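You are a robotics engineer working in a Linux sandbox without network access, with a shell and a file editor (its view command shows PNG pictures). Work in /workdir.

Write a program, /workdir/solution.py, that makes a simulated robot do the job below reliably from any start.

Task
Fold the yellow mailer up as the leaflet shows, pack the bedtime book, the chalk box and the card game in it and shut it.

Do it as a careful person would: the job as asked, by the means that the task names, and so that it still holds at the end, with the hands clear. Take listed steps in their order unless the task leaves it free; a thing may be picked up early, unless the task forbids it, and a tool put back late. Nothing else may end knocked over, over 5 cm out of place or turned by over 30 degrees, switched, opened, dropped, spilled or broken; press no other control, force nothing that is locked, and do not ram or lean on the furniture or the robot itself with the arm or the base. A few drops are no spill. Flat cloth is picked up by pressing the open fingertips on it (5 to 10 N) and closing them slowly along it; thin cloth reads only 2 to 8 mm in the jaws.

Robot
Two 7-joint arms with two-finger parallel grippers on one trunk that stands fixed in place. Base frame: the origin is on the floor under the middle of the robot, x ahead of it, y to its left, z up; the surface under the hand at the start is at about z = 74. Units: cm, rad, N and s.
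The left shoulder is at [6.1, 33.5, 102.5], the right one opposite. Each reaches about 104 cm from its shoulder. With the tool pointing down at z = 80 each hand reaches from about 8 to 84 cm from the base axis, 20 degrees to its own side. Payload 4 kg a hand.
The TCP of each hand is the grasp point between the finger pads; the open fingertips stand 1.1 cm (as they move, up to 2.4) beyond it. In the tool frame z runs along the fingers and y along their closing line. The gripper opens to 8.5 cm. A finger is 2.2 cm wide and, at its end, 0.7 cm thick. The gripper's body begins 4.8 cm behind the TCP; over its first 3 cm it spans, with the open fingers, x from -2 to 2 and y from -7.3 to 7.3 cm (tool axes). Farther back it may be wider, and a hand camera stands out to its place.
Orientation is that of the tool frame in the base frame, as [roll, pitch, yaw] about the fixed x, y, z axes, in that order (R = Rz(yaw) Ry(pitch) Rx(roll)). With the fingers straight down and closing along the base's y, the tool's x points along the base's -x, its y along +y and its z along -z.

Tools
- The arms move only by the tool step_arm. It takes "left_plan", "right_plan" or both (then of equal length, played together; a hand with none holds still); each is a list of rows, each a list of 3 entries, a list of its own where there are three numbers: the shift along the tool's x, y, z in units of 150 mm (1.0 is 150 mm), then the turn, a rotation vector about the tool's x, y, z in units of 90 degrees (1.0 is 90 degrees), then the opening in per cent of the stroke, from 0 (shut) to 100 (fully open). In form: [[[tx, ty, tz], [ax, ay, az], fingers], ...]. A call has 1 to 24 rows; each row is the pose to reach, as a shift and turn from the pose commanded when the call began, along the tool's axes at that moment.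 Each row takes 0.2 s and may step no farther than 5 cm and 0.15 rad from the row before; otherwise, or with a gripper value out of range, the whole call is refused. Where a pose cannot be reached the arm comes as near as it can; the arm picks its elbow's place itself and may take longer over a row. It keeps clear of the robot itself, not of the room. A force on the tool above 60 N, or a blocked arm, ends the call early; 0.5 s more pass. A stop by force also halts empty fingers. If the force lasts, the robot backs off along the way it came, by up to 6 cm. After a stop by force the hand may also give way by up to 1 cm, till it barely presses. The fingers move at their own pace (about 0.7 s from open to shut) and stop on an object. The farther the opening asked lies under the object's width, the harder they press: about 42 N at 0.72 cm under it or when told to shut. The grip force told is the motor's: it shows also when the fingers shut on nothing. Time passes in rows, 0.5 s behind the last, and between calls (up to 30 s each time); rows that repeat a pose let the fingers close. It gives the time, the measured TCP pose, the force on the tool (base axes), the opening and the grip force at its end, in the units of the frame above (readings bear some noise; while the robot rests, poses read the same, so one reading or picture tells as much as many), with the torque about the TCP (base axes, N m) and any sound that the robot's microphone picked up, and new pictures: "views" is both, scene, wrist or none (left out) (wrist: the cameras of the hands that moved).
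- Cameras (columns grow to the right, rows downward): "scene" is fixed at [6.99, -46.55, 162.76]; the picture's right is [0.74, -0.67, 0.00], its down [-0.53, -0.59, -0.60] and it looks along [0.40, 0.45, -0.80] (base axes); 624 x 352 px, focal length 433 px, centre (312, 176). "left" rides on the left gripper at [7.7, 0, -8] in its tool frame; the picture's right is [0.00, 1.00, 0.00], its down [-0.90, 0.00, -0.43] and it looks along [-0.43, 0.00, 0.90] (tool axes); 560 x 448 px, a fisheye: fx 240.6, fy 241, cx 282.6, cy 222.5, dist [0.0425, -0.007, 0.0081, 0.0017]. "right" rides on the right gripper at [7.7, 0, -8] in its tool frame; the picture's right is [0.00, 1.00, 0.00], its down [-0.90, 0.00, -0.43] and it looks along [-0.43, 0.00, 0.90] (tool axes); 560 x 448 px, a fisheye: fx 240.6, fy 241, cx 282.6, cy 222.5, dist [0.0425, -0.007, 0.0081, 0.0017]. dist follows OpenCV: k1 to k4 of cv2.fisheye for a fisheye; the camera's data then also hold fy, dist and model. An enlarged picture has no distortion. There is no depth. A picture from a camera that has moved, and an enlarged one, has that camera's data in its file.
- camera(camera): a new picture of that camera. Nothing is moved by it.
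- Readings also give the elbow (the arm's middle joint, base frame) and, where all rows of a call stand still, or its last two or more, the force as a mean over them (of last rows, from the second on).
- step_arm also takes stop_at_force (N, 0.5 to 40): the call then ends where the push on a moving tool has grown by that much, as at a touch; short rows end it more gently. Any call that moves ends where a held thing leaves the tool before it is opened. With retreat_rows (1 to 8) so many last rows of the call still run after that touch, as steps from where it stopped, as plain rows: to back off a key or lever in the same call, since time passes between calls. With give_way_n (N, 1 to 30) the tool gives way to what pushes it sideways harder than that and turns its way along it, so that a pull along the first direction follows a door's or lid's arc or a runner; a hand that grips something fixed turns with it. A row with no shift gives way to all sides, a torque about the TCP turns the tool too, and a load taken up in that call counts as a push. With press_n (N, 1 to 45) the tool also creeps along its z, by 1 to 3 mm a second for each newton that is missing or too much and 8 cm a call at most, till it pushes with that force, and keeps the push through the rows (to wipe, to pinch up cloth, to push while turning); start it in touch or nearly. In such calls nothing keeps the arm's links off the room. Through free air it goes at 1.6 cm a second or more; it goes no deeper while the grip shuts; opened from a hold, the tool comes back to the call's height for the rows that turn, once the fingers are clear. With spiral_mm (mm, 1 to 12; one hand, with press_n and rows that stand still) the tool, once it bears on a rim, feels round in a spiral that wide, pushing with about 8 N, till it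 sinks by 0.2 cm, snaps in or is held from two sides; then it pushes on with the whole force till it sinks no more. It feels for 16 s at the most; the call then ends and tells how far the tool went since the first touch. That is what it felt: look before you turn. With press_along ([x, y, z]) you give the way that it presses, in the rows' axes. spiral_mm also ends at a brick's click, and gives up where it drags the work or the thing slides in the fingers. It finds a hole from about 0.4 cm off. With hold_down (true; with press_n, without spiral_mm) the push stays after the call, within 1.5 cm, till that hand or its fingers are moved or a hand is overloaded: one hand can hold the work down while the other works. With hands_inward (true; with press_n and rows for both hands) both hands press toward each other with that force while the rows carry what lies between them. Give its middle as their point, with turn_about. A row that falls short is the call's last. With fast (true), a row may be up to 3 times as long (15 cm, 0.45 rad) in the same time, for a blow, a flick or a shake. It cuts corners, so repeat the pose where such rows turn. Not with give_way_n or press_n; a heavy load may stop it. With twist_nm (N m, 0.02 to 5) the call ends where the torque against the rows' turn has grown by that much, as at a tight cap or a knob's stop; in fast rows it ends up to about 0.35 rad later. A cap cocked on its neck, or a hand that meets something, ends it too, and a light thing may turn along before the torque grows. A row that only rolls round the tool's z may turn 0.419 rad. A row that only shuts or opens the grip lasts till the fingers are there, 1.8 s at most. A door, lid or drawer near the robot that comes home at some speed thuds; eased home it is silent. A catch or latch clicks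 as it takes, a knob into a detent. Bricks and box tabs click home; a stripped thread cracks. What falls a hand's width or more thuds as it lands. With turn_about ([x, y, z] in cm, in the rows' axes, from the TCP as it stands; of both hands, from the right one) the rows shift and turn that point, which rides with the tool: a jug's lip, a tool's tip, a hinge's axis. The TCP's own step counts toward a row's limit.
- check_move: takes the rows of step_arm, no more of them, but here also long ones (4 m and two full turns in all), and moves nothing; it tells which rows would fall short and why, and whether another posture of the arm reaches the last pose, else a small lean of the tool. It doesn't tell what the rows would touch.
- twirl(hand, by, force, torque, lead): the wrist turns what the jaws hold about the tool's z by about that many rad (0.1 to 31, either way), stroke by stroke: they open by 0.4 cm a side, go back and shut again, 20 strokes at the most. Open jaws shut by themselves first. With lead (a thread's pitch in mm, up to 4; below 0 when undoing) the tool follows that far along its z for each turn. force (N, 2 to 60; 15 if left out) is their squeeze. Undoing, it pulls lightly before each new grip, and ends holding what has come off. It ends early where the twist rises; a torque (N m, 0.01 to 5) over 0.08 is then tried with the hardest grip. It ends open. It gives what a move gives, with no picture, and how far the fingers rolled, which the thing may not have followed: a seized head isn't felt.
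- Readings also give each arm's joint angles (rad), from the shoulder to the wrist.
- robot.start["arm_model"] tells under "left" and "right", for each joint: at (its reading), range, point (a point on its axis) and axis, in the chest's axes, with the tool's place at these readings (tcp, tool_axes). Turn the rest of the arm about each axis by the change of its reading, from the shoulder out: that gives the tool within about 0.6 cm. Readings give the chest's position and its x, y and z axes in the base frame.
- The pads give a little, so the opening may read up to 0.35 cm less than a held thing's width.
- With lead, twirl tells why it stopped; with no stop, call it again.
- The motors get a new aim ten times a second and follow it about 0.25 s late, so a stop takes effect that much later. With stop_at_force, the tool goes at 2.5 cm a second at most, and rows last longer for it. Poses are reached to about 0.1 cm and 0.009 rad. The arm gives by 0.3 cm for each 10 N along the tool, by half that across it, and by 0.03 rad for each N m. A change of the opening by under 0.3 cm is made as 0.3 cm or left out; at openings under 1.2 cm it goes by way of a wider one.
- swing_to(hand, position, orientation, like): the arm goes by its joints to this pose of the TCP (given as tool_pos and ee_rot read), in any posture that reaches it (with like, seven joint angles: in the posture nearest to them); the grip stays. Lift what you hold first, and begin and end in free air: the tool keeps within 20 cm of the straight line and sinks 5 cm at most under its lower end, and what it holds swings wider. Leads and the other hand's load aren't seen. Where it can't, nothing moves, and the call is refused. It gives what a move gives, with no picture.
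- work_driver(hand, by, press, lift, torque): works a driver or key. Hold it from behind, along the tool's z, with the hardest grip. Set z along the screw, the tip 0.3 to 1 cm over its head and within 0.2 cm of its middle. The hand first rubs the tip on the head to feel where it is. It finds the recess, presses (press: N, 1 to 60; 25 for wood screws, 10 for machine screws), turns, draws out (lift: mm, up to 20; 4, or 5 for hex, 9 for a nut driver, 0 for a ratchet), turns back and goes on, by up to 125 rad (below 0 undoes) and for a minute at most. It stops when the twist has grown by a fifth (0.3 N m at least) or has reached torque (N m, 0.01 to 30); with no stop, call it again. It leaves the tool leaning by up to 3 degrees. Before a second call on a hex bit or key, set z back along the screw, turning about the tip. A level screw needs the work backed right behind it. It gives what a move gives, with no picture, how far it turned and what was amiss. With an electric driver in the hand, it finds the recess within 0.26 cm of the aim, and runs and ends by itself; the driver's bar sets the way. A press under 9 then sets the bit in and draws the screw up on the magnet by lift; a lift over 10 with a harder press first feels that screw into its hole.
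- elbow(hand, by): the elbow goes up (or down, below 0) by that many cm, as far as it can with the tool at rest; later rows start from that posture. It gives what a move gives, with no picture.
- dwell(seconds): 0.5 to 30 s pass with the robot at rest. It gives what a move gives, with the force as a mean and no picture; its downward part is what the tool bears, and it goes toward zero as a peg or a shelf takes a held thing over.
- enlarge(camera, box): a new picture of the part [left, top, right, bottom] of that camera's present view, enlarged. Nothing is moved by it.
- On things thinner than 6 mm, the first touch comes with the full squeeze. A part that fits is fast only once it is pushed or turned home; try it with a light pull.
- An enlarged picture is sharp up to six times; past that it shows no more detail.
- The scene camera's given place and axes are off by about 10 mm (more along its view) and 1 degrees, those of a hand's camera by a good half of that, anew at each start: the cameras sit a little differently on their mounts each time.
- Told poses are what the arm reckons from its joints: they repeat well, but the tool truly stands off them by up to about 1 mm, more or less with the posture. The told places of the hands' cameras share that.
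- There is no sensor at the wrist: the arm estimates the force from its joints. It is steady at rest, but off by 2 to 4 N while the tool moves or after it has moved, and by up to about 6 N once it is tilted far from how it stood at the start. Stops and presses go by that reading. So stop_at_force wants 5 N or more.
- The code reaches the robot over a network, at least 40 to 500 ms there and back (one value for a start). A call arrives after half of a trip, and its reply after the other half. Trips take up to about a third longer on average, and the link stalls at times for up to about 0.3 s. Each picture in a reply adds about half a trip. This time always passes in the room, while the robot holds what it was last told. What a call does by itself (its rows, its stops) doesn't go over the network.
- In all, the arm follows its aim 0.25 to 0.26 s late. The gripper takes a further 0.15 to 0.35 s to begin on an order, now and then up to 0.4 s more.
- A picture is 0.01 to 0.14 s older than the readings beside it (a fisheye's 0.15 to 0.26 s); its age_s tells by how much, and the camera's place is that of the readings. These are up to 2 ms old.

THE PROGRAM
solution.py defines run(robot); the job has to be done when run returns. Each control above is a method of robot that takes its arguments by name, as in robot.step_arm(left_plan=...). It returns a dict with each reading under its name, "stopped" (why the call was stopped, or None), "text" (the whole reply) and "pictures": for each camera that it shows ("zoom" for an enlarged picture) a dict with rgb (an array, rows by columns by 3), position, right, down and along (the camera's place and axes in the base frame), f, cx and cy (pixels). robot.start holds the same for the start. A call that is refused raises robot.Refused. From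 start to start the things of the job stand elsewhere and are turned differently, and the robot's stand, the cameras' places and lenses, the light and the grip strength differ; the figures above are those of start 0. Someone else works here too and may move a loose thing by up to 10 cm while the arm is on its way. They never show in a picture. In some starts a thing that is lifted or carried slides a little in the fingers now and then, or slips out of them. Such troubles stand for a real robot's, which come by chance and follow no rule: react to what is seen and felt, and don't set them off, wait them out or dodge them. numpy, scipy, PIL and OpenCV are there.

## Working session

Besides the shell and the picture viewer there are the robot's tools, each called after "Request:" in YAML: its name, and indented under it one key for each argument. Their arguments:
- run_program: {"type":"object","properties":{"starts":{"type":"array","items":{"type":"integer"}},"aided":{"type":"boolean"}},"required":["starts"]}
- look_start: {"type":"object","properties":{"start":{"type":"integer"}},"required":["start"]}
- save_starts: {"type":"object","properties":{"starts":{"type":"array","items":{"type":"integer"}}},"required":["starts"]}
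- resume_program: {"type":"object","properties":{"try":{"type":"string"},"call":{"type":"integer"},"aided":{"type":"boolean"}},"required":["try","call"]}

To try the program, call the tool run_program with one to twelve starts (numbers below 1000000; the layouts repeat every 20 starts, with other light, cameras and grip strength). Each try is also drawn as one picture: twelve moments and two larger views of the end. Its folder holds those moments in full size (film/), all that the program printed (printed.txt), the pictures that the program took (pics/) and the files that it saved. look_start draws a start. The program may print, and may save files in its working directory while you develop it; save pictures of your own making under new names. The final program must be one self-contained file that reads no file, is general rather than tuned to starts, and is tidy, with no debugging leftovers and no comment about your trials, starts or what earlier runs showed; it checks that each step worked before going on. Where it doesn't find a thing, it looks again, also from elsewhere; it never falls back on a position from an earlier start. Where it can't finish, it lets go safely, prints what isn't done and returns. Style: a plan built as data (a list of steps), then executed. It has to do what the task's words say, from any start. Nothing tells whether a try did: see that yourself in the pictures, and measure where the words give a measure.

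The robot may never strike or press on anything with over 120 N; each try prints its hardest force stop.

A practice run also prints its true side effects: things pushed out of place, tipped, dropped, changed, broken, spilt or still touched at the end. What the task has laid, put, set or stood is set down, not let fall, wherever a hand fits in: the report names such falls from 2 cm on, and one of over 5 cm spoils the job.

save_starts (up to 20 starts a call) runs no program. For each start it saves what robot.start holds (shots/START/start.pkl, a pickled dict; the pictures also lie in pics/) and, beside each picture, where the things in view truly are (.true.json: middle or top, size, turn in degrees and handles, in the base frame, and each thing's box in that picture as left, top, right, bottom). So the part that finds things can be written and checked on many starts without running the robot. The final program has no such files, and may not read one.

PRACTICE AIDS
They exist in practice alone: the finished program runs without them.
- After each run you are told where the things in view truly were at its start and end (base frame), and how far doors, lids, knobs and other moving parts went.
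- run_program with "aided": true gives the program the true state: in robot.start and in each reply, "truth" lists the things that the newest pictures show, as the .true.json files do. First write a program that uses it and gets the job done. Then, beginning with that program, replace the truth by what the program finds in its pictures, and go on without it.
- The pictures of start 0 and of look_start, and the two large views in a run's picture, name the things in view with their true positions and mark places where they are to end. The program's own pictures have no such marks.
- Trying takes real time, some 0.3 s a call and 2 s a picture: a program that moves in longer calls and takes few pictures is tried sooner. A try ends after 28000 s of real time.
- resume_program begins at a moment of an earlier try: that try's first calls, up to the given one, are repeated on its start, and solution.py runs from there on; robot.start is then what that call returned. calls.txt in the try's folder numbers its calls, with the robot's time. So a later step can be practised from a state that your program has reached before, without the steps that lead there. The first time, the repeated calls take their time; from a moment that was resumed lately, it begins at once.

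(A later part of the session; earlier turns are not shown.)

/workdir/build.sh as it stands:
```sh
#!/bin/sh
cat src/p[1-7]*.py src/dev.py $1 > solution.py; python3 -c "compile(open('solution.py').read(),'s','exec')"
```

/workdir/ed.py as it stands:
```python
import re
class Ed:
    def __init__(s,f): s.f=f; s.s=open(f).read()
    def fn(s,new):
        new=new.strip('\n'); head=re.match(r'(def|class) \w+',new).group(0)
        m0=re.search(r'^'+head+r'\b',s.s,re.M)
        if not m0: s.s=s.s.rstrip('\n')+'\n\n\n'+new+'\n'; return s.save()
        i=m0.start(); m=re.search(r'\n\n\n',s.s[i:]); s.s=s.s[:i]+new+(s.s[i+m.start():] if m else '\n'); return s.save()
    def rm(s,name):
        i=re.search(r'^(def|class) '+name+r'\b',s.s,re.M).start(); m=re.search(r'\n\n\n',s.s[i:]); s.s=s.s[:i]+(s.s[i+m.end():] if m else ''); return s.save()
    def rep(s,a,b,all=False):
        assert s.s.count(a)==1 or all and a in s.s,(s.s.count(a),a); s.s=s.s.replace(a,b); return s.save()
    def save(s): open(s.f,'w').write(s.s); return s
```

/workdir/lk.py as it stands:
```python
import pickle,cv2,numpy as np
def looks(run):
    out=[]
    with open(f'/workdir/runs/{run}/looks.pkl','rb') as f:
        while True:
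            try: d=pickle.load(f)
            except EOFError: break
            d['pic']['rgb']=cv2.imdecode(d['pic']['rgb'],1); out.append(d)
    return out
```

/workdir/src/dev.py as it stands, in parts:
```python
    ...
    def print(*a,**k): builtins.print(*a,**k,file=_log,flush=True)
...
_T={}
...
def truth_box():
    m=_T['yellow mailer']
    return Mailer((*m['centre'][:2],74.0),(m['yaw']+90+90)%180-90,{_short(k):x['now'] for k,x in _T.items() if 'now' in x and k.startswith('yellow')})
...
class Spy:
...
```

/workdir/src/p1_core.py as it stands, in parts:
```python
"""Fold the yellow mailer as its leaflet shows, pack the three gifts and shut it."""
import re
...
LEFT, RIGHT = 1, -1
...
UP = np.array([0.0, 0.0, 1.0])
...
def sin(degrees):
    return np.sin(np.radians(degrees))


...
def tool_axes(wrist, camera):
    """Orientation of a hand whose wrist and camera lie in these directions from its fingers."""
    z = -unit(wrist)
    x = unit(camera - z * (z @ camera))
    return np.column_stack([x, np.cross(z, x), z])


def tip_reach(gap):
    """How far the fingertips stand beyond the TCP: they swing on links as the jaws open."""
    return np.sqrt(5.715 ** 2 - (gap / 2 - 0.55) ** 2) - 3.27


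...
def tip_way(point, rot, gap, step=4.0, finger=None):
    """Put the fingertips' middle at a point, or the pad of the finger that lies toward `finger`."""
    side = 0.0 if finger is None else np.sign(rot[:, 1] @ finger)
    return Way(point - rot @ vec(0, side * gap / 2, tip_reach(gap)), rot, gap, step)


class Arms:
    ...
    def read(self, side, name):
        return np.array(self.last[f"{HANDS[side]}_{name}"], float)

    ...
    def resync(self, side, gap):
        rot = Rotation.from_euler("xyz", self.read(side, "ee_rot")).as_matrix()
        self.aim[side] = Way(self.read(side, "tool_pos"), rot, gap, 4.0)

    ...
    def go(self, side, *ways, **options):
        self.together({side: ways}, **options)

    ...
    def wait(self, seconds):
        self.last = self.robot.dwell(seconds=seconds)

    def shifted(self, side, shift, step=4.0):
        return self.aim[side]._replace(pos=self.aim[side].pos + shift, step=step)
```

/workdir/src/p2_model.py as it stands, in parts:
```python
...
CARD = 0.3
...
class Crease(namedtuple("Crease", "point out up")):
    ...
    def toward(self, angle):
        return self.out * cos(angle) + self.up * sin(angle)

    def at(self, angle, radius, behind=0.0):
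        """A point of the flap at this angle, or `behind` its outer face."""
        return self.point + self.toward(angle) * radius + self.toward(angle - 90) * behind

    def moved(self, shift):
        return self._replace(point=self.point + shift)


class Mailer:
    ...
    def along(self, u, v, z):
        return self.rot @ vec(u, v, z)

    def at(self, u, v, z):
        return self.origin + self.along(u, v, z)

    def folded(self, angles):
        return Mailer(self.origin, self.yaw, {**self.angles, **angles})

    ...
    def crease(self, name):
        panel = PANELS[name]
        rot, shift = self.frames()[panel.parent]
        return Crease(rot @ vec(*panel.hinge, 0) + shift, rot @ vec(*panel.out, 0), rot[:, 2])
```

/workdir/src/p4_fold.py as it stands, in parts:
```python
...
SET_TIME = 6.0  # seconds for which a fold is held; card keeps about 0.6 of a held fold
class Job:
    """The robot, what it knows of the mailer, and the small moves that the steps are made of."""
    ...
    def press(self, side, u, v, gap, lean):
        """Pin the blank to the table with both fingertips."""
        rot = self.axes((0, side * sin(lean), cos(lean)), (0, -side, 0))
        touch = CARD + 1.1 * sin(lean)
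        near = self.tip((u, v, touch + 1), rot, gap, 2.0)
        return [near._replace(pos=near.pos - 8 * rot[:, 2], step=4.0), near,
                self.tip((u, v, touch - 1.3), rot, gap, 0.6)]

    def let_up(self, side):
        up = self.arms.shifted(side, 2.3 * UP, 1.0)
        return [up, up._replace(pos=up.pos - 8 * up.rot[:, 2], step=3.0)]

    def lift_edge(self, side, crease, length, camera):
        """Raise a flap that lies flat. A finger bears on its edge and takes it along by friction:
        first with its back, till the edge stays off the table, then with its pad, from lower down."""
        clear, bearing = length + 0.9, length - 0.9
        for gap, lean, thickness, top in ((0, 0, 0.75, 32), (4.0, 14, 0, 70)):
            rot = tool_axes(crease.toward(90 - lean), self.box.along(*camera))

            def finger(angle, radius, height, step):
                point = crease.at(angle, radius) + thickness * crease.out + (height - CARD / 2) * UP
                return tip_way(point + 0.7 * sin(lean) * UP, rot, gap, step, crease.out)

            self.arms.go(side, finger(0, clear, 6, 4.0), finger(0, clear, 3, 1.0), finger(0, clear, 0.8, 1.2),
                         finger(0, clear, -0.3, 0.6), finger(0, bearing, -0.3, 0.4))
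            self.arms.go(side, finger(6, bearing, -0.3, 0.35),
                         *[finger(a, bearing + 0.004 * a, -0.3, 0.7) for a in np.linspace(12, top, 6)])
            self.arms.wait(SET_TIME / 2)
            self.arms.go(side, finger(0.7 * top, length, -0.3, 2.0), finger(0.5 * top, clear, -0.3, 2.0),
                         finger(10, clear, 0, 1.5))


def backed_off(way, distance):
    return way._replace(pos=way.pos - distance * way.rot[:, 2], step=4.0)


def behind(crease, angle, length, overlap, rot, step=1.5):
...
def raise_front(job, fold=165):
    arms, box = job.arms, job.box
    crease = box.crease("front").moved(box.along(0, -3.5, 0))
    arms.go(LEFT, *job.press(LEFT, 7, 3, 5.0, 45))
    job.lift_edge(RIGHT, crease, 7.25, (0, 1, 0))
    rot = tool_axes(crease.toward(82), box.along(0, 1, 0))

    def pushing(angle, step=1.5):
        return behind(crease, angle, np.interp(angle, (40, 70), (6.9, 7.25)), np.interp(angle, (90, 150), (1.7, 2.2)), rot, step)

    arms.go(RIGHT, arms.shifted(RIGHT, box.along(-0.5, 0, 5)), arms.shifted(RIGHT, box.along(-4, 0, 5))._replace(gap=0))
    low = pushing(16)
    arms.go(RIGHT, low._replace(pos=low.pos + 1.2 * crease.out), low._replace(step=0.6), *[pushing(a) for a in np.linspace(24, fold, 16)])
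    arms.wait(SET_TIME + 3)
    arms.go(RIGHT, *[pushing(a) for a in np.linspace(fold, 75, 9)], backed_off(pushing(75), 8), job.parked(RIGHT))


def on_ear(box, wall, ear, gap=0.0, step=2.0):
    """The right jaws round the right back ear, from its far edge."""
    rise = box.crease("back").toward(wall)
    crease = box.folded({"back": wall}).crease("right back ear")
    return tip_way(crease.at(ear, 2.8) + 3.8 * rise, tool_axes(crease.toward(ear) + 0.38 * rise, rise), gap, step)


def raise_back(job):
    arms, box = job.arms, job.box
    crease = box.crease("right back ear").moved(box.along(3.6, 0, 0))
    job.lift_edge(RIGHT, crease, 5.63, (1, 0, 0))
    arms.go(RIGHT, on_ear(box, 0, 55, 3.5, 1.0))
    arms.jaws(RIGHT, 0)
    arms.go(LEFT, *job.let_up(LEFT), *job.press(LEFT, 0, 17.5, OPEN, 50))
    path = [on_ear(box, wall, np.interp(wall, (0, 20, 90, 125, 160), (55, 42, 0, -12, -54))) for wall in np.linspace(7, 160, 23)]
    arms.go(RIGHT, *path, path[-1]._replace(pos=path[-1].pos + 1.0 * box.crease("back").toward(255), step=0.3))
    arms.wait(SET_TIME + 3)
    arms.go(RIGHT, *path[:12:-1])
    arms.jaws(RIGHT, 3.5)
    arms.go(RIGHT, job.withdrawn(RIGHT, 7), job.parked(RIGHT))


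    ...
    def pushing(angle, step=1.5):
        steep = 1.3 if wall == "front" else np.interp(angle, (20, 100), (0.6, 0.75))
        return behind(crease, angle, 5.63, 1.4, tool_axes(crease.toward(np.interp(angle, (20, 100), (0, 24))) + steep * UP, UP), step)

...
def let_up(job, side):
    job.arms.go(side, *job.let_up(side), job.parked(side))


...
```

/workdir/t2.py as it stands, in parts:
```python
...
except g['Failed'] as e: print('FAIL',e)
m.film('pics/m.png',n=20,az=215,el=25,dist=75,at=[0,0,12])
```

```bash
cd /workdir && grep -A10 'STEP raise_front' runs/037_start11/log.txt | cut -c1-130;  grep -E 'lift_edge' runs/037_start7/log.txt | cut -c1-130; tail -n 6 runs/037_start7/log.txt | cut -c1-260; tail -n 3 runs/037_start16/log.txt | cut -c1-400; grep -E '^ *(24|25) ' runs/037_start11/calls.txt | cut -c1-300
```

```text
STEP raise_front []
[23] raise_front:3 t35 L[-1  2 22] g5.2 e114 (47.7 27.6 0.0 -1 t0)   
[24] lift_edge:11 t40 R[-7  1  4] g0.0 e123 (47.7 27.6 0.0 -1 t0)   
[25] lift_edge:13 t42 R[0 0 0] g0.0 e124 (47.9 27.5 0.0 -1 t0)   
[26] lift_edge:15 t46 L[ 1  2 22] g5.2 e114 R[0 1 0] g0.0 e124 (47.9 27.5 0.0 -1 t0)   
[27] lift_edge:16 t48 R[0 1 0] g0.0 e124 (47.9 27.5 0.0 -1 t0)   
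[28] lift_edge:11 t52 R[-4  0  4] g4.1 e124 (47.9 27.5 0.0 -1 t0)   
[29] lift_edge:13 t55 R[ 0  1 -1] g4.0 e126 (48.0 27.5 0.0 -1 t0)   
[30] lift_edge:15 t59 L[ 1  2 22] g5.2 e114 R[ 0  1 -1] g4.0 e126 (48.0 27.5 0.0 -1 t0)   
[31] lift_edge:16 t61 R[1 1 0] g4.0 e125 (48.0 27.5 0.0 -1 t0)   
[32] raise_front:10 t63 R[ 1  1 -1] g0.0 e128 (48.0 27.5 0.0 -1 t0)   
[23] lift_edge:11 t39 R[-8 -1  5] g0.0 e123 (48.0 27.0 0.1 1 t0)   
[24] lift_edge:13 t42 R[-9 -4 -3] g0.0 e124 (48.1 26.9 0.4 1 t3) b=3 f=15  
[25] lift_edge:15 t45 L[-1  3 25] g5.2 e121 R[-8 -4 -3] g0.0 e124 (48.2 26.9 0.4 1 t3)   
[26] lift_edge:16 t47 R[0 0 0] g0.0 e124 (48.1 26.9 0.0 1 t0) b=0 f=2  
[27] lift_edge:11 t50 R[-4  0  1] g4.0 e124 (48.1 26.9 0.0 1 t0)   
[28] lift_edge:13 t54 R[-6 -2  0] g4.0 e126 (48.2 26.9 0.1 2 t0) f=64  
[29] lift_edge:15 t58 L[-2  2 24] g5.2 e121 R[-6 -1  0] g4.0 e126 (48.2 26.9 0.1 2 t0)   
[30] lift_edge:16 t60 R[ 0 -1  1] g4.0 e126 (48.2 26.9 0.0 2 t0) f=26  
[37] lift_edge:11 t88 R[ -3 -10   6] g0.0 e117 (48.2 26.9 0.0 2 t0)   
[38] lift_edge:11 t89 R[ -4 -13   8] g0.0 e117 (48.2 26.9 0.0 2 t0)   
[39] lift_edge:13 t91 R[ -3 -12   1] g0.0 e117 (48.2 26.9 0.0 2 t0) rbe=23  
[40] lift_edge:15 t95 L[-2  2 24] g5.2 e121 R[ -2 -12   1] g0.0 e117 (48.2 26.9 0.0 2 t0)   
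[41] lift_edge:16 t96 R[-1  0 -1] g0.0 e119 (48.2 26.9 0.0 2 t0) rbe=8  
[42] lift_edge:11 t100 R[ -2 -12   5] g4.1 e120 (48.2 26.9 0.0 2 t0)   
[43] lift_edge:13 t103 R[-1 -3 -2] g4.0 e120 (48.2 26.9 0.0 2 t0) rbe=70  
[44] lift_edge:15 t107 L[-2  2 24] g5.2 e121 R[ 0 -2 -2] g4.0 e120 (48.2 26.9 0.0 2 t0)   
[45] lift_edge:16 t109 R[-1 -1  1] g4.0 e122 (48.2 26.9 0.0 2 t0) rbe=35  
[157] pack:6 t368 R[0 0 0] g7.6 e131 (48.7 26.6 0.0 2 t0)   
[158] pack:7 t370 R[-1  0  1] g7.6 e129 (48.7 26.6 0.0 2 t0)   
[159] pack:8 t371 R[-1  0  1] g5.6 e129 (48.7 26.6 0.0 2 t0)   
[160] pack:11 t377 R[-1 -1 -1] g5.6 e120 (48.7 26.6 0.0 2 t0)   
[161] pack:11 t379 R[0 0 0] g5.6 e113 (48.7 26.6 0.0 2 t0)  ['right hand out of reach, approached as far as the arm can: row 2 (row 2: joint 4 at its end (1 is at the shoulder); short by 3.0 cm and 0.0 rad)'] 
FAIL a pose was out of reach
STEP sq []
[15] square:8 t13 L[0 0 1] g2.0 e136 R[-1  0  2] g2.0 e122 (55.3 3.3 0.0 33 t0)  ['right hand out of reach, approached as far as the arm can: row 1 (row 1: joint 6, 7 at its end (1 is at the shoulder); short by 2.1 cm and 0.122 rad)'] 
FAIL a pose was out of reach
24 40.0 s step_arm
25 42.4 s step_arm
```

```bash
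cd /workdir && cat > e.py <<'E'
def run(robot):
    job=Job(Spy(robot)); a=job.arms; L,R=1,-1; job.box=truth_box()
    a.go(L,*job.let_up(L),*job.press(L,3,1,5.0,45)); a.go(L,a.shifted(L,-0.4*UP,.3))
    for bear,step,lean in ((.9,.35,0),(1.4,.35,0),(.9,.08,0),(.9,.35,-12)):
        box=truth_box(); crease=box.folded({'front':0}).crease('front').moved(box.along(0,-3.5,0))
        rot=tool_axes(crease.toward(90-lean),box.along(0,1,0)); length=7.25+.75
        def pad(h,radius,step): return tip_way(crease.at(0,np.sqrt(radius**2-max(0,h)**2))+(h-CARD/2)*UP,rot,0,step)
        clear,bearing=length+.8,length-bear
        def rep(t):
            m=_T['yellow mailer front wall']; an=m['now']+_T['yellow mailer']['tilt']; p=a.read(R,'tool_pos'); print('RES',bear,step,lean,t,a.read(R,'force').round(),'tip %.2f edge %.2f piv %.1f x %.2f'%(p[2]-74-tip_reach(0),7.25*sin(an),m['pivot'][2],p[0]))
        a.go(R,pad(5, clear,4.0), pad(0.8, clear, 2.5), pad(-.3, clear, 0.5), pad(-.3, bearing, 0.4)); rep('in')
        for h in (0.3,0.6,0.9):
            a.go(R,pad(h,bearing,step)); rep(h)
        a.wait(6); rep('wait')
        for h in (1.2,1.5):
            a.go(R,pad(h,bearing,step)); rep(h)
        a.go(R,pad(.5,clear,1.0),pad(3,clear+.5,1.0))
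E
./build.sh e.py
```

```text
(no output)
```

Request:
resume_program:
  try: "037_start11"
  call: 23
  aided: true

```text
start 11: the program ran to its end; ended at 117 s after 34 calls; force stops 0; side effects: parcel is still touched; picture: runs/038_start11/film.png
truly, at the start (base frame, cm): yellow mailer middle [51.1, 26.1, 74.1], turned -133.0 degrees; bedtime book middle [65.0, -14.9, 75.3], turned 169.0 degrees; yellow mailer inside top [51.4, 25.9, 74.3], turned -133.0 degrees; chalk box middle [56.4, -13.2, 75.3], turned 79.0 degrees; card game middle [47.8, -11.5, 75.3], turned 79.0 degrees; yellow mailer left outer wall middle [60.3, 36.1, 74.1], turned to 0.0 degrees (shut 90.0, open 0.0); gift tray middle [56.4, -13.2, 74.5], turned 79.0 degrees; yellow mailer left front ear middle [52.3, 41.7, 74.1], turned to -0.0 degrees (shut 90.0, open 0.0); yellow mailer front wall middle [43.9, 32.8, 74.1], turned to 0.0 degrees (shut 90.0, open 0.0); yellow mailer left wall top middle [63.0, 39.0, 74.1], turned to 0.0 degrees (shut 90.0, open 0.0); yellow mailer left back ear middle [66.5, 28.6, 74.1], turned to 0.0 degrees (shut 90.0, open 0.0); yellow mailer back wall middle [58.3, 19.5, 74.1], turned to -0.0 degrees (shut 90.0, open 0.0); yellow mailer left inner wall middle [65.7, 41.9, 74.1], turned to 0.0 degrees (shut 90.0, open 0.0); yellow mailer right lid wing middle [57.6, 4.5, 74.1], turned to 0.0 degrees (shut 90.0, open 0.0); yellow mailer right outer wall middle [41.9, 16.2, 74.1], turned to 0.0 degrees (shut 90.0, open 0.0); yellow mailer right front ear middle [35.7, 23.7, 74.1], turned to -0.0 degrees (shut 90.0, open 0.0)
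truly, at the end (base frame, cm): yellow mailer middle [47.9, 27.3, 74.1], turned -91.0 degrees; bedtime book middle [65.0, -14.9, 75.3], turned 169.0 degrees; yellow mailer inside top [48.3, 27.3, 74.3], turned -91.0 degrees; chalk box middle [56.4, -13.2, 75.3], turned 79.0 degrees; card game middle [47.8, -11.5, 75.3], turned 79.0 degrees; yellow mailer back wall middle [57.8, 27.1, 74.1], turned to 0.0 degrees (shut 90.0, open 0.0); yellow mailer front wall middle [38.2, 27.5, 74.1], turned to 0.0 degrees (shut 90.0, open 0.0); yellow mailer left outer wall middle [48.2, 40.8, 74.1], turned to 0.0 degrees (shut 90.0, open 0.0); yellow mailer right front ear middle [38.0, 15.2, 74.2], turned to 0.0 degrees (shut 90.0, open 0.0); yellow mailer left back ear middle [57.9, 39.4, 74.2], turned to 0.0 degrees (shut 90.0, open 0.0); yellow mailer left wall top middle [48.3, 44.8, 74.2], turned to 0.2 degrees (shut 90.0, open 0.0); yellow mailer left front ear middle [38.5, 39.7, 74.2], turned to 0.0 degrees (shut 90.0, open 0.0); yellow mailer right back ear middle [57.4, 14.8, 74.2], turned to 0.0 degrees (shut 90.0, open 0.0); yellow mailer right outer wall middle [47.7, 13.8, 74.1], turned to 0.0 degrees (shut 90.0, open 0.0); yellow mailer lid middle [67.4, 26.9, 74.1], turned to -0.0 degrees (shut 90.0, open 0.0); yellow mailer left lid wing middle [67.6, 38.3, 74.2], turned to 0.0 degrees (shut 90.0, open 0.0)
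truly, parts that move: yellow mailer left outer wall turns from 90 (shut) to 0 (open) degrees: 0 at the start, 0 to 0 on the way, 0 at the end; yellow mailer left front ear turns from 90 (shut) to 0 (open) degrees: -0 at the start, -0 to -0 on the way, 0 at the end; yellow mailer front wall turns from 90 (shut) to 0 (open) degrees: 0 at the start, 0 to 10.5 on the way, 0 at the end; yellow mailer left wall top turns from 90 (shut) to 0 (open) degrees: 0 at the start, 0 to 0.2 on the way, 0.2 at the end; yellow mailer left back ear turns from 90 (shut) to 0 (open) degrees: 0 at the start, 0 to 0 on the way, 0 at the end; yellow mailer back wall turns from 90 (shut) to 0 (open) degrees: -0 at the start, -0 to -0 on the way, 0 at the end; yellow mailer left inner wall turns from 90 (shut) to 0 (open) degrees: 0 at the start, 0 to 0.1 on the way, 0.1 at the end; yellow mailer right lid wing turns from 90 (shut) to 0 (open) degrees: 0 at the start, 0 to 0 on the way, 0 at the end
```

```bash
cd /workdir && ./lg 1 130 | grep -E 'RES|stop'
```

```text
RES 0.9 0.35 0 in [-7.  0.  5.] tip -0.01 edge 0.00 piv 74.1 x 33.78
RES 0.9 0.35 0 0.3 [-6.  2. -2.] tip 0.16 edge 0.19 piv 74.1 x 33.80
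RES 0.9 0.35 0 0.6 [-7.  1. -1.] tip 0.46 edge 0.47 piv 74.1 x 33.81
RES 0.9 0.35 0 0.9 [-6.  2. -2.] tip 0.71 edge 0.72 piv 74.1 x 33.83
RES 0.9 0.35 0 wait [-6.  2. -1.] tip 0.75 edge 0.77 piv 74.1 x 33.85
RES 0.9 0.35 0 1.2 [-6.  3. -3.] tip 1.01 edge 1.01 piv 74.1 x 33.87
RES 0.9 0.35 0 1.5 [-5.  2. -3.] tip 1.26 edge 1.28 piv 74.1 x 33.95
RES 1.4 0.35 0 in [-12.  -2.   7.] tip 0.01 edge 0.00 piv 74.1 x 33.89
RES 1.4 0.35 0 0.3 [-11.   2.  -2.] tip 0.03 edge 0.03 piv 74.1 x 33.91
RES 1.4 0.35 0 0.6 [-12.   2.  -1.] tip 0.37 edge 0.38 piv 74.1 x 33.93
RES 1.4 0.35 0 0.9 [-10.   2.  -1.] tip 0.71 edge 0.71 piv 74.1 x 33.93
RES 1.4 0.35 0 wait [-10.   2.  -1.] tip 0.73 edge 0.72 piv 74.1 x 33.96
RES 1.4 0.35 0 1.2 [-10.   2.  -1.] tip 0.96 edge 0.97 piv 74.1 x 34.03
RES 1.4 0.35 0 1.5 [-11.   1.  -3.] tip 1.34 edge 1.32 piv 74.1 x 34.06
RES 0.9 0.08 0 in [-8.  0.  5.] tip -0.02 edge 0.00 piv 74.1 x 33.87
RES 0.9 0.08 0 0.3 [-7.  1. -1.] tip 0.07 edge 0.09 piv 74.1 x 33.90
RES 0.9 0.08 0 0.6 [-8.  1. -1.] tip 0.42 edge 0.43 piv 74.1 x 33.92
RES 0.9 0.08 0 0.9 [-8.  0. -1.] tip 0.62 edge 0.63 piv 74.1 x 33.95
RES 0.9 0.08 0 wait [-8.  0. -0.] tip 0.65 edge 0.67 piv 74.1 x 33.97
RES 0.9 0.08 0 1.2 [-7. -0. -2.] tip 0.92 edge 0.93 piv 74.1 x 33.99
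RES 0.9 0.08 0 1.5 [-8.  2. -2.] tip 1.24 edge 1.23 piv 74.1 x 34.04
RES 0.9 0.35 -12 in [-9. -2.  6.] tip 0.01 edge 0.00 piv 74.1 x 34.36
RES 0.9 0.35 -12 0.3 [-8.  1. -1.] tip 0.10 edge 0.10 piv 74.1 x 34.40
RES 0.9 0.35 -12 0.6 [-7.  2. -0.] tip 0.34 edge 0.34 piv 74.1 x 34.41
RES 0.9 0.35 -12 0.9 [-8.  0. -2.] tip 0.66 edge 0.66 piv 74.1 x 34.44
RES 0.9 0.35 -12 wait [-7.  0. -2.] tip 0.66 edge 0.66 piv 74.1 x 34.45
RES 0.9 0.35 -12 1.2 [-8.  1. -2.] tip 0.92 edge 0.91 piv 74.1 x 34.46
RES 0.9 0.35 -12 1.5 [-7.  2. -1.] tip 1.21 edge 1.21 piv 74.1 x 34.53
```

```bash
cd /workdir && cat > e.py <<'E'
def run(robot):
    job=Job(Spy(robot)); a=job.arms; L,R=1,-1
    def rep(t):
        m=_T['yellow mailer front wall']; an=m['now']+_T['yellow mailer']['tilt']; p=a.read(R,'tool_pos'); print('RES',t,a.read(R,'force').round(),'tip %.2f edge %.2f piv %s x %.2f y %.2f'%(p[2]-74-tip_reach(0),7.25*sin(an),m['pivot'],p[0],p[1]),a.read(R,'ee_rot')*57.3)
    rep('in'); a.robot.enlarge(camera='right',box=[210,220,360,340])
    for k in range(3):
        a.go(R,a.shifted(R,0.35*UP)); rep(k)
E
./build.sh e.py
```

```text
(no output)
```

Request:
resume_program:
  try: "037_start11"
  call: 24
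  aided: true

```text
start 11: the program ran to its end; ended at 44 s after 4 calls; force stops 0; side effects: parcel is still touched; parcel front is still touched; parcel back is still touched; picture: runs/039_start11/film.png
truly, at the start (base frame, cm): yellow mailer middle [51.1, 26.1, 74.1], turned -133.0 degrees; bedtime book middle [65.0, -14.9, 75.3], turned 169.0 degrees; yellow mailer inside top [51.4, 25.9, 74.3], turned -133.0 degrees; chalk box middle [56.4, -13.2, 75.3], turned 79.0 degrees; card game middle [47.8, -11.5, 75.3], turned 79.0 degrees; yellow mailer left outer wall middle [60.3, 36.1, 74.1], turned to 0.0 degrees (shut 90.0, open 0.0); gift tray middle [56.4, -13.2, 74.5], turned 79.0 degrees; yellow mailer left front ear middle [52.3, 41.7, 74.1], turned to -0.0 degrees (shut 90.0, open 0.0); yellow mailer front wall middle [43.9, 32.8, 74.1], turned to 0.0 degrees (shut 90.0, open 0.0); yellow mailer left wall top middle [63.0, 39.0, 74.1], turned to 0.0 degrees (shut 90.0, open 0.0); yellow mailer left back ear middle [66.5, 28.6, 74.1], turned to 0.0 degrees (shut 90.0, open 0.0); yellow mailer back wall middle [58.3, 19.5, 74.1], turned to -0.0 degrees (shut 90.0, open 0.0); yellow mailer left inner wall middle [65.7, 41.9, 74.1], turned to 0.0 degrees (shut 90.0, open 0.0); yellow mailer right lid wing middle [57.6, 4.5, 74.1], turned to 0.0 degrees (shut 90.0, open 0.0); yellow mailer right outer wall middle [41.9, 16.2, 74.1], turned to 0.0 degrees (shut 90.0, open 0.0); yellow mailer right front ear middle [35.7, 23.7, 74.1], turned to -0.0 degrees (shut 90.0, open 0.0)
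truly, at the end (base frame, cm): yellow mailer middle [47.8, 27.5, 74.2], turned -91.0 degrees; bedtime book middle [65.0, -14.9, 75.3], turned 169.0 degrees; yellow mailer inside top [48.2, 27.5, 74.3], turned -91.0 degrees; chalk box middle [56.4, -13.2, 75.3], turned 79.0 degrees; card game middle [47.8, -11.5, 75.3], turned 79.0 degrees; yellow mailer back wall middle [57.7, 27.3, 74.1], turned to -0.0 degrees (shut 90.0, open 0.0); yellow mailer front wall middle [38.1, 27.7, 74.4], turned to 4.5 degrees (shut 90.0, open 0.0); yellow mailer left back ear middle [57.7, 39.6, 74.2], turned to 0.0 degrees (shut 90.0, open 0.0); yellow mailer right front ear middle [38.0, 15.4, 74.4], turned to 0.0 degrees (shut 90.0, open 0.0); yellow mailer left outer wall middle [48.1, 41.0, 74.2], turned to 0.0 degrees (shut 90.0, open 0.0); yellow mailer lid middle [67.3, 27.2, 74.2], turned to 0.0 degrees (shut 90.0, open 0.0); yellow mailer left lid wing middle [67.5, 38.6, 74.2], turned to 0.0 degrees (shut 90.0, open 0.0); yellow mailer left wall top middle [48.2, 45.0, 74.2], turned to 0.2 degrees (shut 90.0, open 0.0); yellow mailer left front ear middle [38.4, 40.0, 74.4], turned to 0.0 degrees (shut 90.0, open 0.0); yellow mailer right back ear middle [57.3, 15.1, 74.2], turned to 0.0 degrees (shut 90.0, open 0.0); yellow mailer right outer wall middle [47.6, 14.0, 74.2], turned to 0.0 degrees (shut 90.0, open 0.0)
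truly, parts that move: yellow mailer left outer wall turns from 90 (shut) to 0 (open) degrees: 0 at the start, 0 to 0 on the way, 0 at the end; yellow mailer left front ear turns from 90 (shut) to 0 (open) degrees: -0 at the start, -0 to -0 on the way, 0 at the end; yellow mailer front wall turns from 90 (shut) to 0 (open) degrees: 0 at the start, 0 to 4.5 on the way, 4.5 at the end; yellow mailer left wall top turns from 90 (shut) to 0 (open) degrees: 0 at the start, 0 to 0.2 on the way, 0.2 at the end; yellow mailer left back ear turns from 90 (shut) to 0 (open) degrees: 0 at the start, 0 to 0 on the way, 0 at the end; yellow mailer back wall turns from 90 (shut) to 0 (open) degrees: -0 at the start, -0 to -0 on the way, -0 at the end; yellow mailer left inner wall turns from 90 (shut) to 0 (open) degrees: 0 at the start, 0 to 0.1 on the way, 0.1 at the end; yellow mailer right lid wing turns from 90 (shut) to 0 (open) degrees: 0 at the start, 0 to 0 on the way, 0 at the end
```

```bash
cd /workdir && ./lg 1 160 | grep -E 'RES|stop'; ls runs/039*/pics
```

```text
RES in [-7.  1.  4.] tip -0.02 edge 0.00 piv [41.6, 27.7, 74.2] x 33.72 y 24.47 [-179.7    0.    89.3]
RES 0 [-6.  2. -0.] tip -0.02 edge 0.00 piv [41.6, 27.7, 74.2] x 33.74 y 24.46 [-179.6    0.1   89.3]
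RES 1 [-5.  1. -1.] tip 0.22 edge 0.22 piv [41.7, 27.6, 74.2] x 33.82 y 24.35 [-179.6    0.2   89.2]
RES 2 [-5.  1. -2.] tip 0.57 edge 0.57 piv [41.7, 27.6, 74.2] x 33.85 y 24.35 [-179.6    0.2   89.2]
032_zoom.json
032_zoom.png
```

```bash
cd /workdir && cat > e.py <<'E'
def run(robot):
    job=Job(Spy(robot)); a=job.arms; L,R=1,-1; job.box=truth_box()
    a.go(L,*job.let_up(L),*job.press(L,3,1,5.0,45)); a.go(L,a.shifted(L,-0.4*UP,.3))
    for bear,step,hs in ((.9,.7,(2.2,)),(1.4,.7,(2.2,)),(.9,.25,(2.2,)),(1.4,.25,(2.2,)),(.9,.7,(2.8,)),(.9,.35,(1.5,1.8,2.1,2.4,2.7,3,3.5,4,4.5,5))):
        box=truth_box(); crease=box.folded({'front':0}).crease('front').moved(box.along(0,-3.5,0))
        rot=tool_axes(crease.toward(90),box.along(0,1,0)); length=7.25
        def pad(h,radius,step): return tip_way(crease.at(0,.75+np.sqrt(radius**2-max(0,h)**2))+(h-CARD/2)*UP,rot,0,step)
        clear,bearing=length+.8,length-bear
        def rep(t):
            m=_T['yellow mailer front wall']; an=m['now']+_T['yellow mailer']['tilt']; p=a.read(R,'tool_pos'); print('RES',bear,step,t,a.read(R,'force').round(),'tip %.2f edge %.2f piv %.1f x %.2f'%(p[2]-74-tip_reach(0),7.25*sin(an),m['pivot'][0],p[0]))
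        a.go(R,pad(5, clear+1,4.0), pad(0.8, clear, 2.5), pad(-.3, clear, 0.5), pad(-.3, bearing, 0.4)); rep('in')
        for h in hs:
            a.go(R,*([pad(.3,bearing,.3),pad(1.2,bearing,step)] if h==hs[0] else []),pad(h,bearing,step)); rep(h)
        a.go(R,pad(.5,clear,1.0),pad(3,clear+.5,1.0))
E
./build.sh e.py
```

```text
(no output)
```

Request:
resume_program:
  try: "037_start11"
  call: 23
  aided: true

```text
start 11: the program ran to its end; ended at 102 s after 29 calls; force stops 0; side effects: parcel is still touched; picture: runs/040_start11/film.png
truly, at the start (base frame, cm): yellow mailer middle [51.1, 26.1, 74.1], turned -133.0 degrees; bedtime book middle [65.0, -14.9, 75.3], turned 169.0 degrees; yellow mailer inside top [51.4, 25.9, 74.3], turned -133.0 degrees; chalk box middle [56.4, -13.2, 75.3], turned 79.0 degrees; card game middle [47.8, -11.5, 75.3], turned 79.0 degrees; yellow mailer left outer wall middle [60.3, 36.1, 74.1], turned to 0.0 degrees (shut 90.0, open 0.0); gift tray middle [56.4, -13.2, 74.5], turned 79.0 degrees; yellow mailer left front ear middle [52.3, 41.7, 74.1], turned to -0.0 degrees (shut 90.0, open 0.0); yellow mailer front wall middle [43.9, 32.8, 74.1], turned to 0.0 degrees (shut 90.0, open 0.0); yellow mailer left wall top middle [63.0, 39.0, 74.1], turned to 0.0 degrees (shut 90.0, open 0.0); yellow mailer left back ear middle [66.5, 28.6, 74.1], turned to 0.0 degrees (shut 90.0, open 0.0); yellow mailer back wall middle [58.3, 19.5, 74.1], turned to -0.0 degrees (shut 90.0, open 0.0); yellow mailer left inner wall middle [65.7, 41.9, 74.1], turned to 0.0 degrees (shut 90.0, open 0.0); yellow mailer right lid wing middle [57.6, 4.5, 74.1], turned to 0.0 degrees (shut 90.0, open 0.0); yellow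 mailer right outer wall middle [41.9, 16.2, 74.1], turned to 0.0 degrees (shut 90.0, open 0.0); yellow mailer right front ear middle [35.7, 23.7, 74.1], turned to -0.0 degrees (shut 90.0, open 0.0)
truly, at the end (base frame, cm): yellow mailer middle [47.9, 27.3, 74.1], turned -91.0 degrees; bedtime book middle [65.0, -14.9, 75.3], turned 169.0 degrees; yellow mailer inside top [48.3, 27.3, 74.3], turned -91.0 degrees; chalk box middle [56.4, -13.2, 75.3], turned 79.0 degrees; card game middle [47.8, -11.5, 75.3], turned 79.0 degrees; yellow mailer front wall middle [38.5, 27.5, 75.8], turned to 26.5 degrees (shut 90.0, open 0.0); yellow mailer back wall middle [57.7, 27.1, 74.1], turned to 0.0 degrees (shut 90.0, open 0.0); yellow mailer right front ear middle [38.4, 15.3, 75.7], turned to 0.0 degrees (shut 90.0, open 0.0); yellow mailer left outer wall middle [48.2, 40.8, 74.1], turned to 0.0 degrees (shut 90.0, open 0.0); yellow mailer left back ear middle [57.8, 39.4, 74.2], turned to 0.0 degrees (shut 90.0, open 0.0); yellow mailer left wall top middle [48.3, 44.8, 74.2], turned to 0.2 degrees (shut 90.0, open 0.0); yellow mailer left front ear middle [38.9, 39.8, 75.7], turned to 0.0 degrees (shut 90.0, open 0.0); yellow mailer right back ear middle [57.3, 14.8, 74.2], turned to 0.0 degrees (shut 90.0, open 0.0); yellow mailer right outer wall middle [47.6, 13.8, 74.1], turned to 0.0 degrees (shut 90.0, open 0.0); yellow mailer lid middle [67.4, 26.9, 74.1], turned to -0.0 degrees (shut 90.0, open 0.0); yellow mailer left lid wing middle [67.6, 38.3, 74.2], turned to 0.0 degrees (shut 90.0, open 0.0)
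truly, parts that move: yellow mailer left outer wall turns from 90 (shut) to 0 (open) degrees: 0 at the start, 0 to 0 on the way, 0 at the end; yellow mailer left front ear turns from 90 (shut) to 0 (open) degrees: -0 at the start, -0 to -0 on the way, 0 at the end; yellow mailer front wall turns from 90 (shut) to 0 (open) degrees: 0 at the start, 0 to 58.7 on the way, 26.5 at the end; yellow mailer left wall top turns from 90 (shut) to 0 (open) degrees: 0 at the start, 0 to 0.2 on the way, 0.2 at the end; yellow mailer left back ear turns from 90 (shut) to 0 (open) degrees: 0 at the start, 0 to 0 on the way, 0 at the end; yellow mailer back wall turns from 90 (shut) to 0 (open) degrees: -0 at the start, -0 to -0 on the way, 0 at the end; yellow mailer left inner wall turns from 90 (shut) to 0 (open) degrees: 0 at the start, 0 to 0.1 on the way, 0.1 at the end; yellow mailer right lid wing turns from 90 (shut) to 0 (open) degrees: 0 at the start, 0 to 0 on the way, 0 at the end
```

```bash
cd /workdir && ./lg 1 130 | grep -E 'RES|stop'
```

```text
RES 0.9 0.7 in [-7. -0.  5.] tip -0.01 edge 0.00 piv 41.6 x 33.79
RES 0.9 0.7 2.2 [-8.  2. -3.] tip 1.89 edge 1.90 piv 41.7 x 34.08
RES 1.4 0.7 in [-13.  -4.   8.] tip 0.00 edge 0.00 piv 41.7 x 33.86
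RES 1.4 0.7 2.2 [-12.   1.  -1.] tip 1.99 edge 2.00 piv 41.7 x 34.20
RES 0.9 0.25 in [-8. -0.  6.] tip -0.02 edge 0.19 piv 41.7 x 33.80
RES 0.9 0.25 2.2 [-7.  2. -2.] tip 1.92 edge 2.10 piv 41.7 x 34.10
RES 1.4 0.25 in [-14.  -2.   8.] tip -0.03 edge 0.22 piv 41.7 x 33.85
RES 1.4 0.25 2.2 [-12.   0.  -0.] tip 1.95 edge 2.17 piv 41.7 x 34.28
RES 0.9 0.7 in [-16.  -3.   8.] tip -0.02 edge 0.51 piv 41.7 x 33.27
RES 0.9 0.7 2.8 [-13.  -1.   2.] tip 2.72 edge 3.23 piv 41.7 x 34.07
RES 0.9 0.35 in [-15.  -3.   8.] tip -0.01 edge 1.10 piv 41.7 x 33.21
RES 0.9 0.35 1.5 [-14.  -1.   2.] tip 1.39 edge 2.50 piv 41.7 x 33.57
RES 0.9 0.35 1.8 [-14.  -1.  -0.] tip 1.67 edge 2.75 piv 41.7 x 33.65
RES 0.9 0.35 2.1 [-13.  -0.   0.] tip 1.93 edge 3.03 piv 41.7 x 33.76
RES 0.9 0.35 2.4 [-12.  -2.   1.] tip 2.25 edge 3.34 piv 41.7 x 33.90
RES 0.9 0.35 2.7 [-12.  -0.   2.] tip 2.64 edge 3.72 piv 41.7 x 34.14
RES 0.9 0.35 3 [-11.  -0.   2.] tip 2.98 edge 4.03 piv 41.8 x 34.31
RES 0.9 0.35 3.5 [-10.   0.   3.] tip 3.52 edge 4.58 piv 41.8 x 34.72
RES 0.9 0.35 4 [-8. -1.  3.] tip 4.08 edge 5.14 piv 41.8 x 35.21
RES 0.9 0.35 4.5 [-9. -1.  3.] tip 4.66 edge 5.69 piv 41.8 x 35.85
RES 0.9 0.35 5 [-5.  0.  2.] tip 5.17 edge 6.19 piv 41.8 x 36.54
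```

```bash
cd /workdir && python3 - <<'E'
from ed import Ed
e=Ed('src/p4_fold.py')
i=e.s.index('    def lift_edge'); j=e.s.index('\n\n\ndef backed_off')
e.s=e.s[:i]+'''    def lift_edge(self, side, crease, length, camera):
        """Raise a flap that lies flat: the back of a finger bears on its edge and takes it along.

        A first, low lift leaves the edge off the table, so that the second gets a deeper hold."""
        rot = tool_axes(crease.toward(90), self.box.along(*camera))

        def nail(angle, radius, height, step):
            return tip_way(crease.at(angle, radius) + 0.75 * crease.out + (height - CARD / 2) * UP, rot, 0, step)

        clear = length + 1.2
        for bearing, top in ((length - 1.4, 32), (length - 0.9, 56)):
            self.arms.go(side, nail(0, clear + 1, 6, 4.0), nail(0, clear, 0.8, 2.0), nail(0, clear, -0.3, 0.5),
                         nail(0, bearing, -0.3, 0.4))
            self.arms.go(side, *[nail(angle, bearing, -0.3, 0.4) for angle in np.linspace(6, top, 6)])
            self.arms.wait(SET_TIME / 2)
            self.arms.go(side, nail(0.6 * top, length, -0.3, 1.5), nail(0.3 * top, clear + 1, 0, 1.5))'''+e.s[j:]
e.rep('''    arms.go(LEFT, *job.press(LEFT, 7, 3, 5.0, 45))
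    job.lift_edge(RIGHT, crease, 7.25, (0, 1, 0))
''','''    arms.go(LEFT, *job.press(LEFT, 3, 1, 5.0, 45))
    job.lift_edge(RIGHT, crease, 7.25, (0, 1, 0))
    arms.go(LEFT, job.let_up(LEFT)[0], *job.press(LEFT, 7, 3, 5.0, 45)[1:])
''')
e.rep('touch - 1.3','touch - 1.6')
e.rep('''    arms.go(RIGHT, arms.shifted(RIGHT, box.along(-0.5, 0, 5)), arms.shifted(RIGHT, box.along(-4, 0, 5))._replace(gap=0))
    low = pushing(16)
    arms.go(RIGHT, low._replace(pos=low.pos + 1.2 * crease.out)''','''    low = pushing(16)
    arms.go(RIGHT, low._replace(pos=low.pos + 1.6 * crease.out)''')
e.rep('''    arms.go(RIGHT, on_ear(box, 0, 55, 3.5, 1.0))
''','''    beside = tip_way(crease.at(10, 6.5), tool_axes(crease.toward(82), box.along(1, 0, 0)), 3.5, 1.5, crease.out)
    arms.go(RIGHT, arms.shifted(RIGHT, 3 * UP)._replace(gap=3.5))
    arms.go(RIGHT, beside._replace(pos=beside.pos + 4 * UP), beside, on_ear(box, 0, 55, 3.5, 1.0))
''')
E
python3 - <<'E'
from lk import *
L=looks('033_start3'); print(len(L),[(d['n'],d['cam'][0]) for d in L])
steps=[l.strip()[5:] for l in open('runs/033_start3/log.txt') if l.startswith('STEP')]
P=[(L[i],L[i+1]) for i in range(len(L)-1) if L[i]['cam']=='left']
P=P[-len(steps):]
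def tile(k):
    im=np.vstack([cv2.resize(d['pic']['rgb'],None,fx=.55,fy=.55,interpolation=cv2.INTER_AREA) for d in P[k]]); cv2.putText(im,'%d %s'%(k,steps[k]),(2,12),0,.45,(0,255,0),1); return im
m=np.vstack([np.hstack([tile(k) for k in r]) for r in ([1,2,4,6,8,11],[12,15,18,23,26,27])])
cv2.imwrite('pics/m.png',m[...,::-1])
m=np.hstack([tile(k) for k in [28,29,31,32,33,34]])
cv2.imwrite('pics/m2.png',m[...,::-1])
E
```

```text
83 [(1, 'l'), (2, 'r'), (4, 'l'), (5, 'r'), (7, 'l'), (8, 'r'), (10, 'l'), (11, 'r'), (13, 'l'), (14, 'r'), (18, 'l'), (19, 'r'), (20, 'l'), (21, 'r'), (31, 'l'), (32, 'r'), (47, 'l'), (48, 'r'), (51, 'l'), (52, 'r'), (54, 'l'), (55, 'r'), (60, 'l'), (61, 'r'), (66, 'l'), (67, 'r'), (70, 'l'), (71, 'r'), (74, 'l'), (75, 'r'), (80, 'l'), (81, 'r'), (86, 'l'), (87, 'r'), (95, 'l'), (96, 'r'), (102, 'l'), (103, 'r'), (112, 'l'), (113, 'r'), (116, 'l'), (117, 'r'), (120, 'l'), (121, 'r'), (127, 'l'), (128, 'r'), (137, 'l'), (138, 'r'), (141, 'l'), (142, 'r'), (144, 'r'), (145, 'l'), (146, 'r'), (155, 'l'), (156, 'r'), (165, 'l'), (166, 'r'), (175, 'l'), (176, 'r'), (178, 'l'), (179, 'r'), (182, 'l'), (183, 'r'), (185, 'l'), (186, 'r'), (193, 'l'), (194, 'r'), (197, 'l'), (198, 'r'), (205, 'l'), (206, 'r'), (212, 'l'), (213, 'r'), (219, 'l'), (220, 'r'), (223, 'l'), (224, 'r'), (228, 'l'), (229, 'r'), (238, 'l'), (239, 'r'), (245, 'l'), (246, 'r')]
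```

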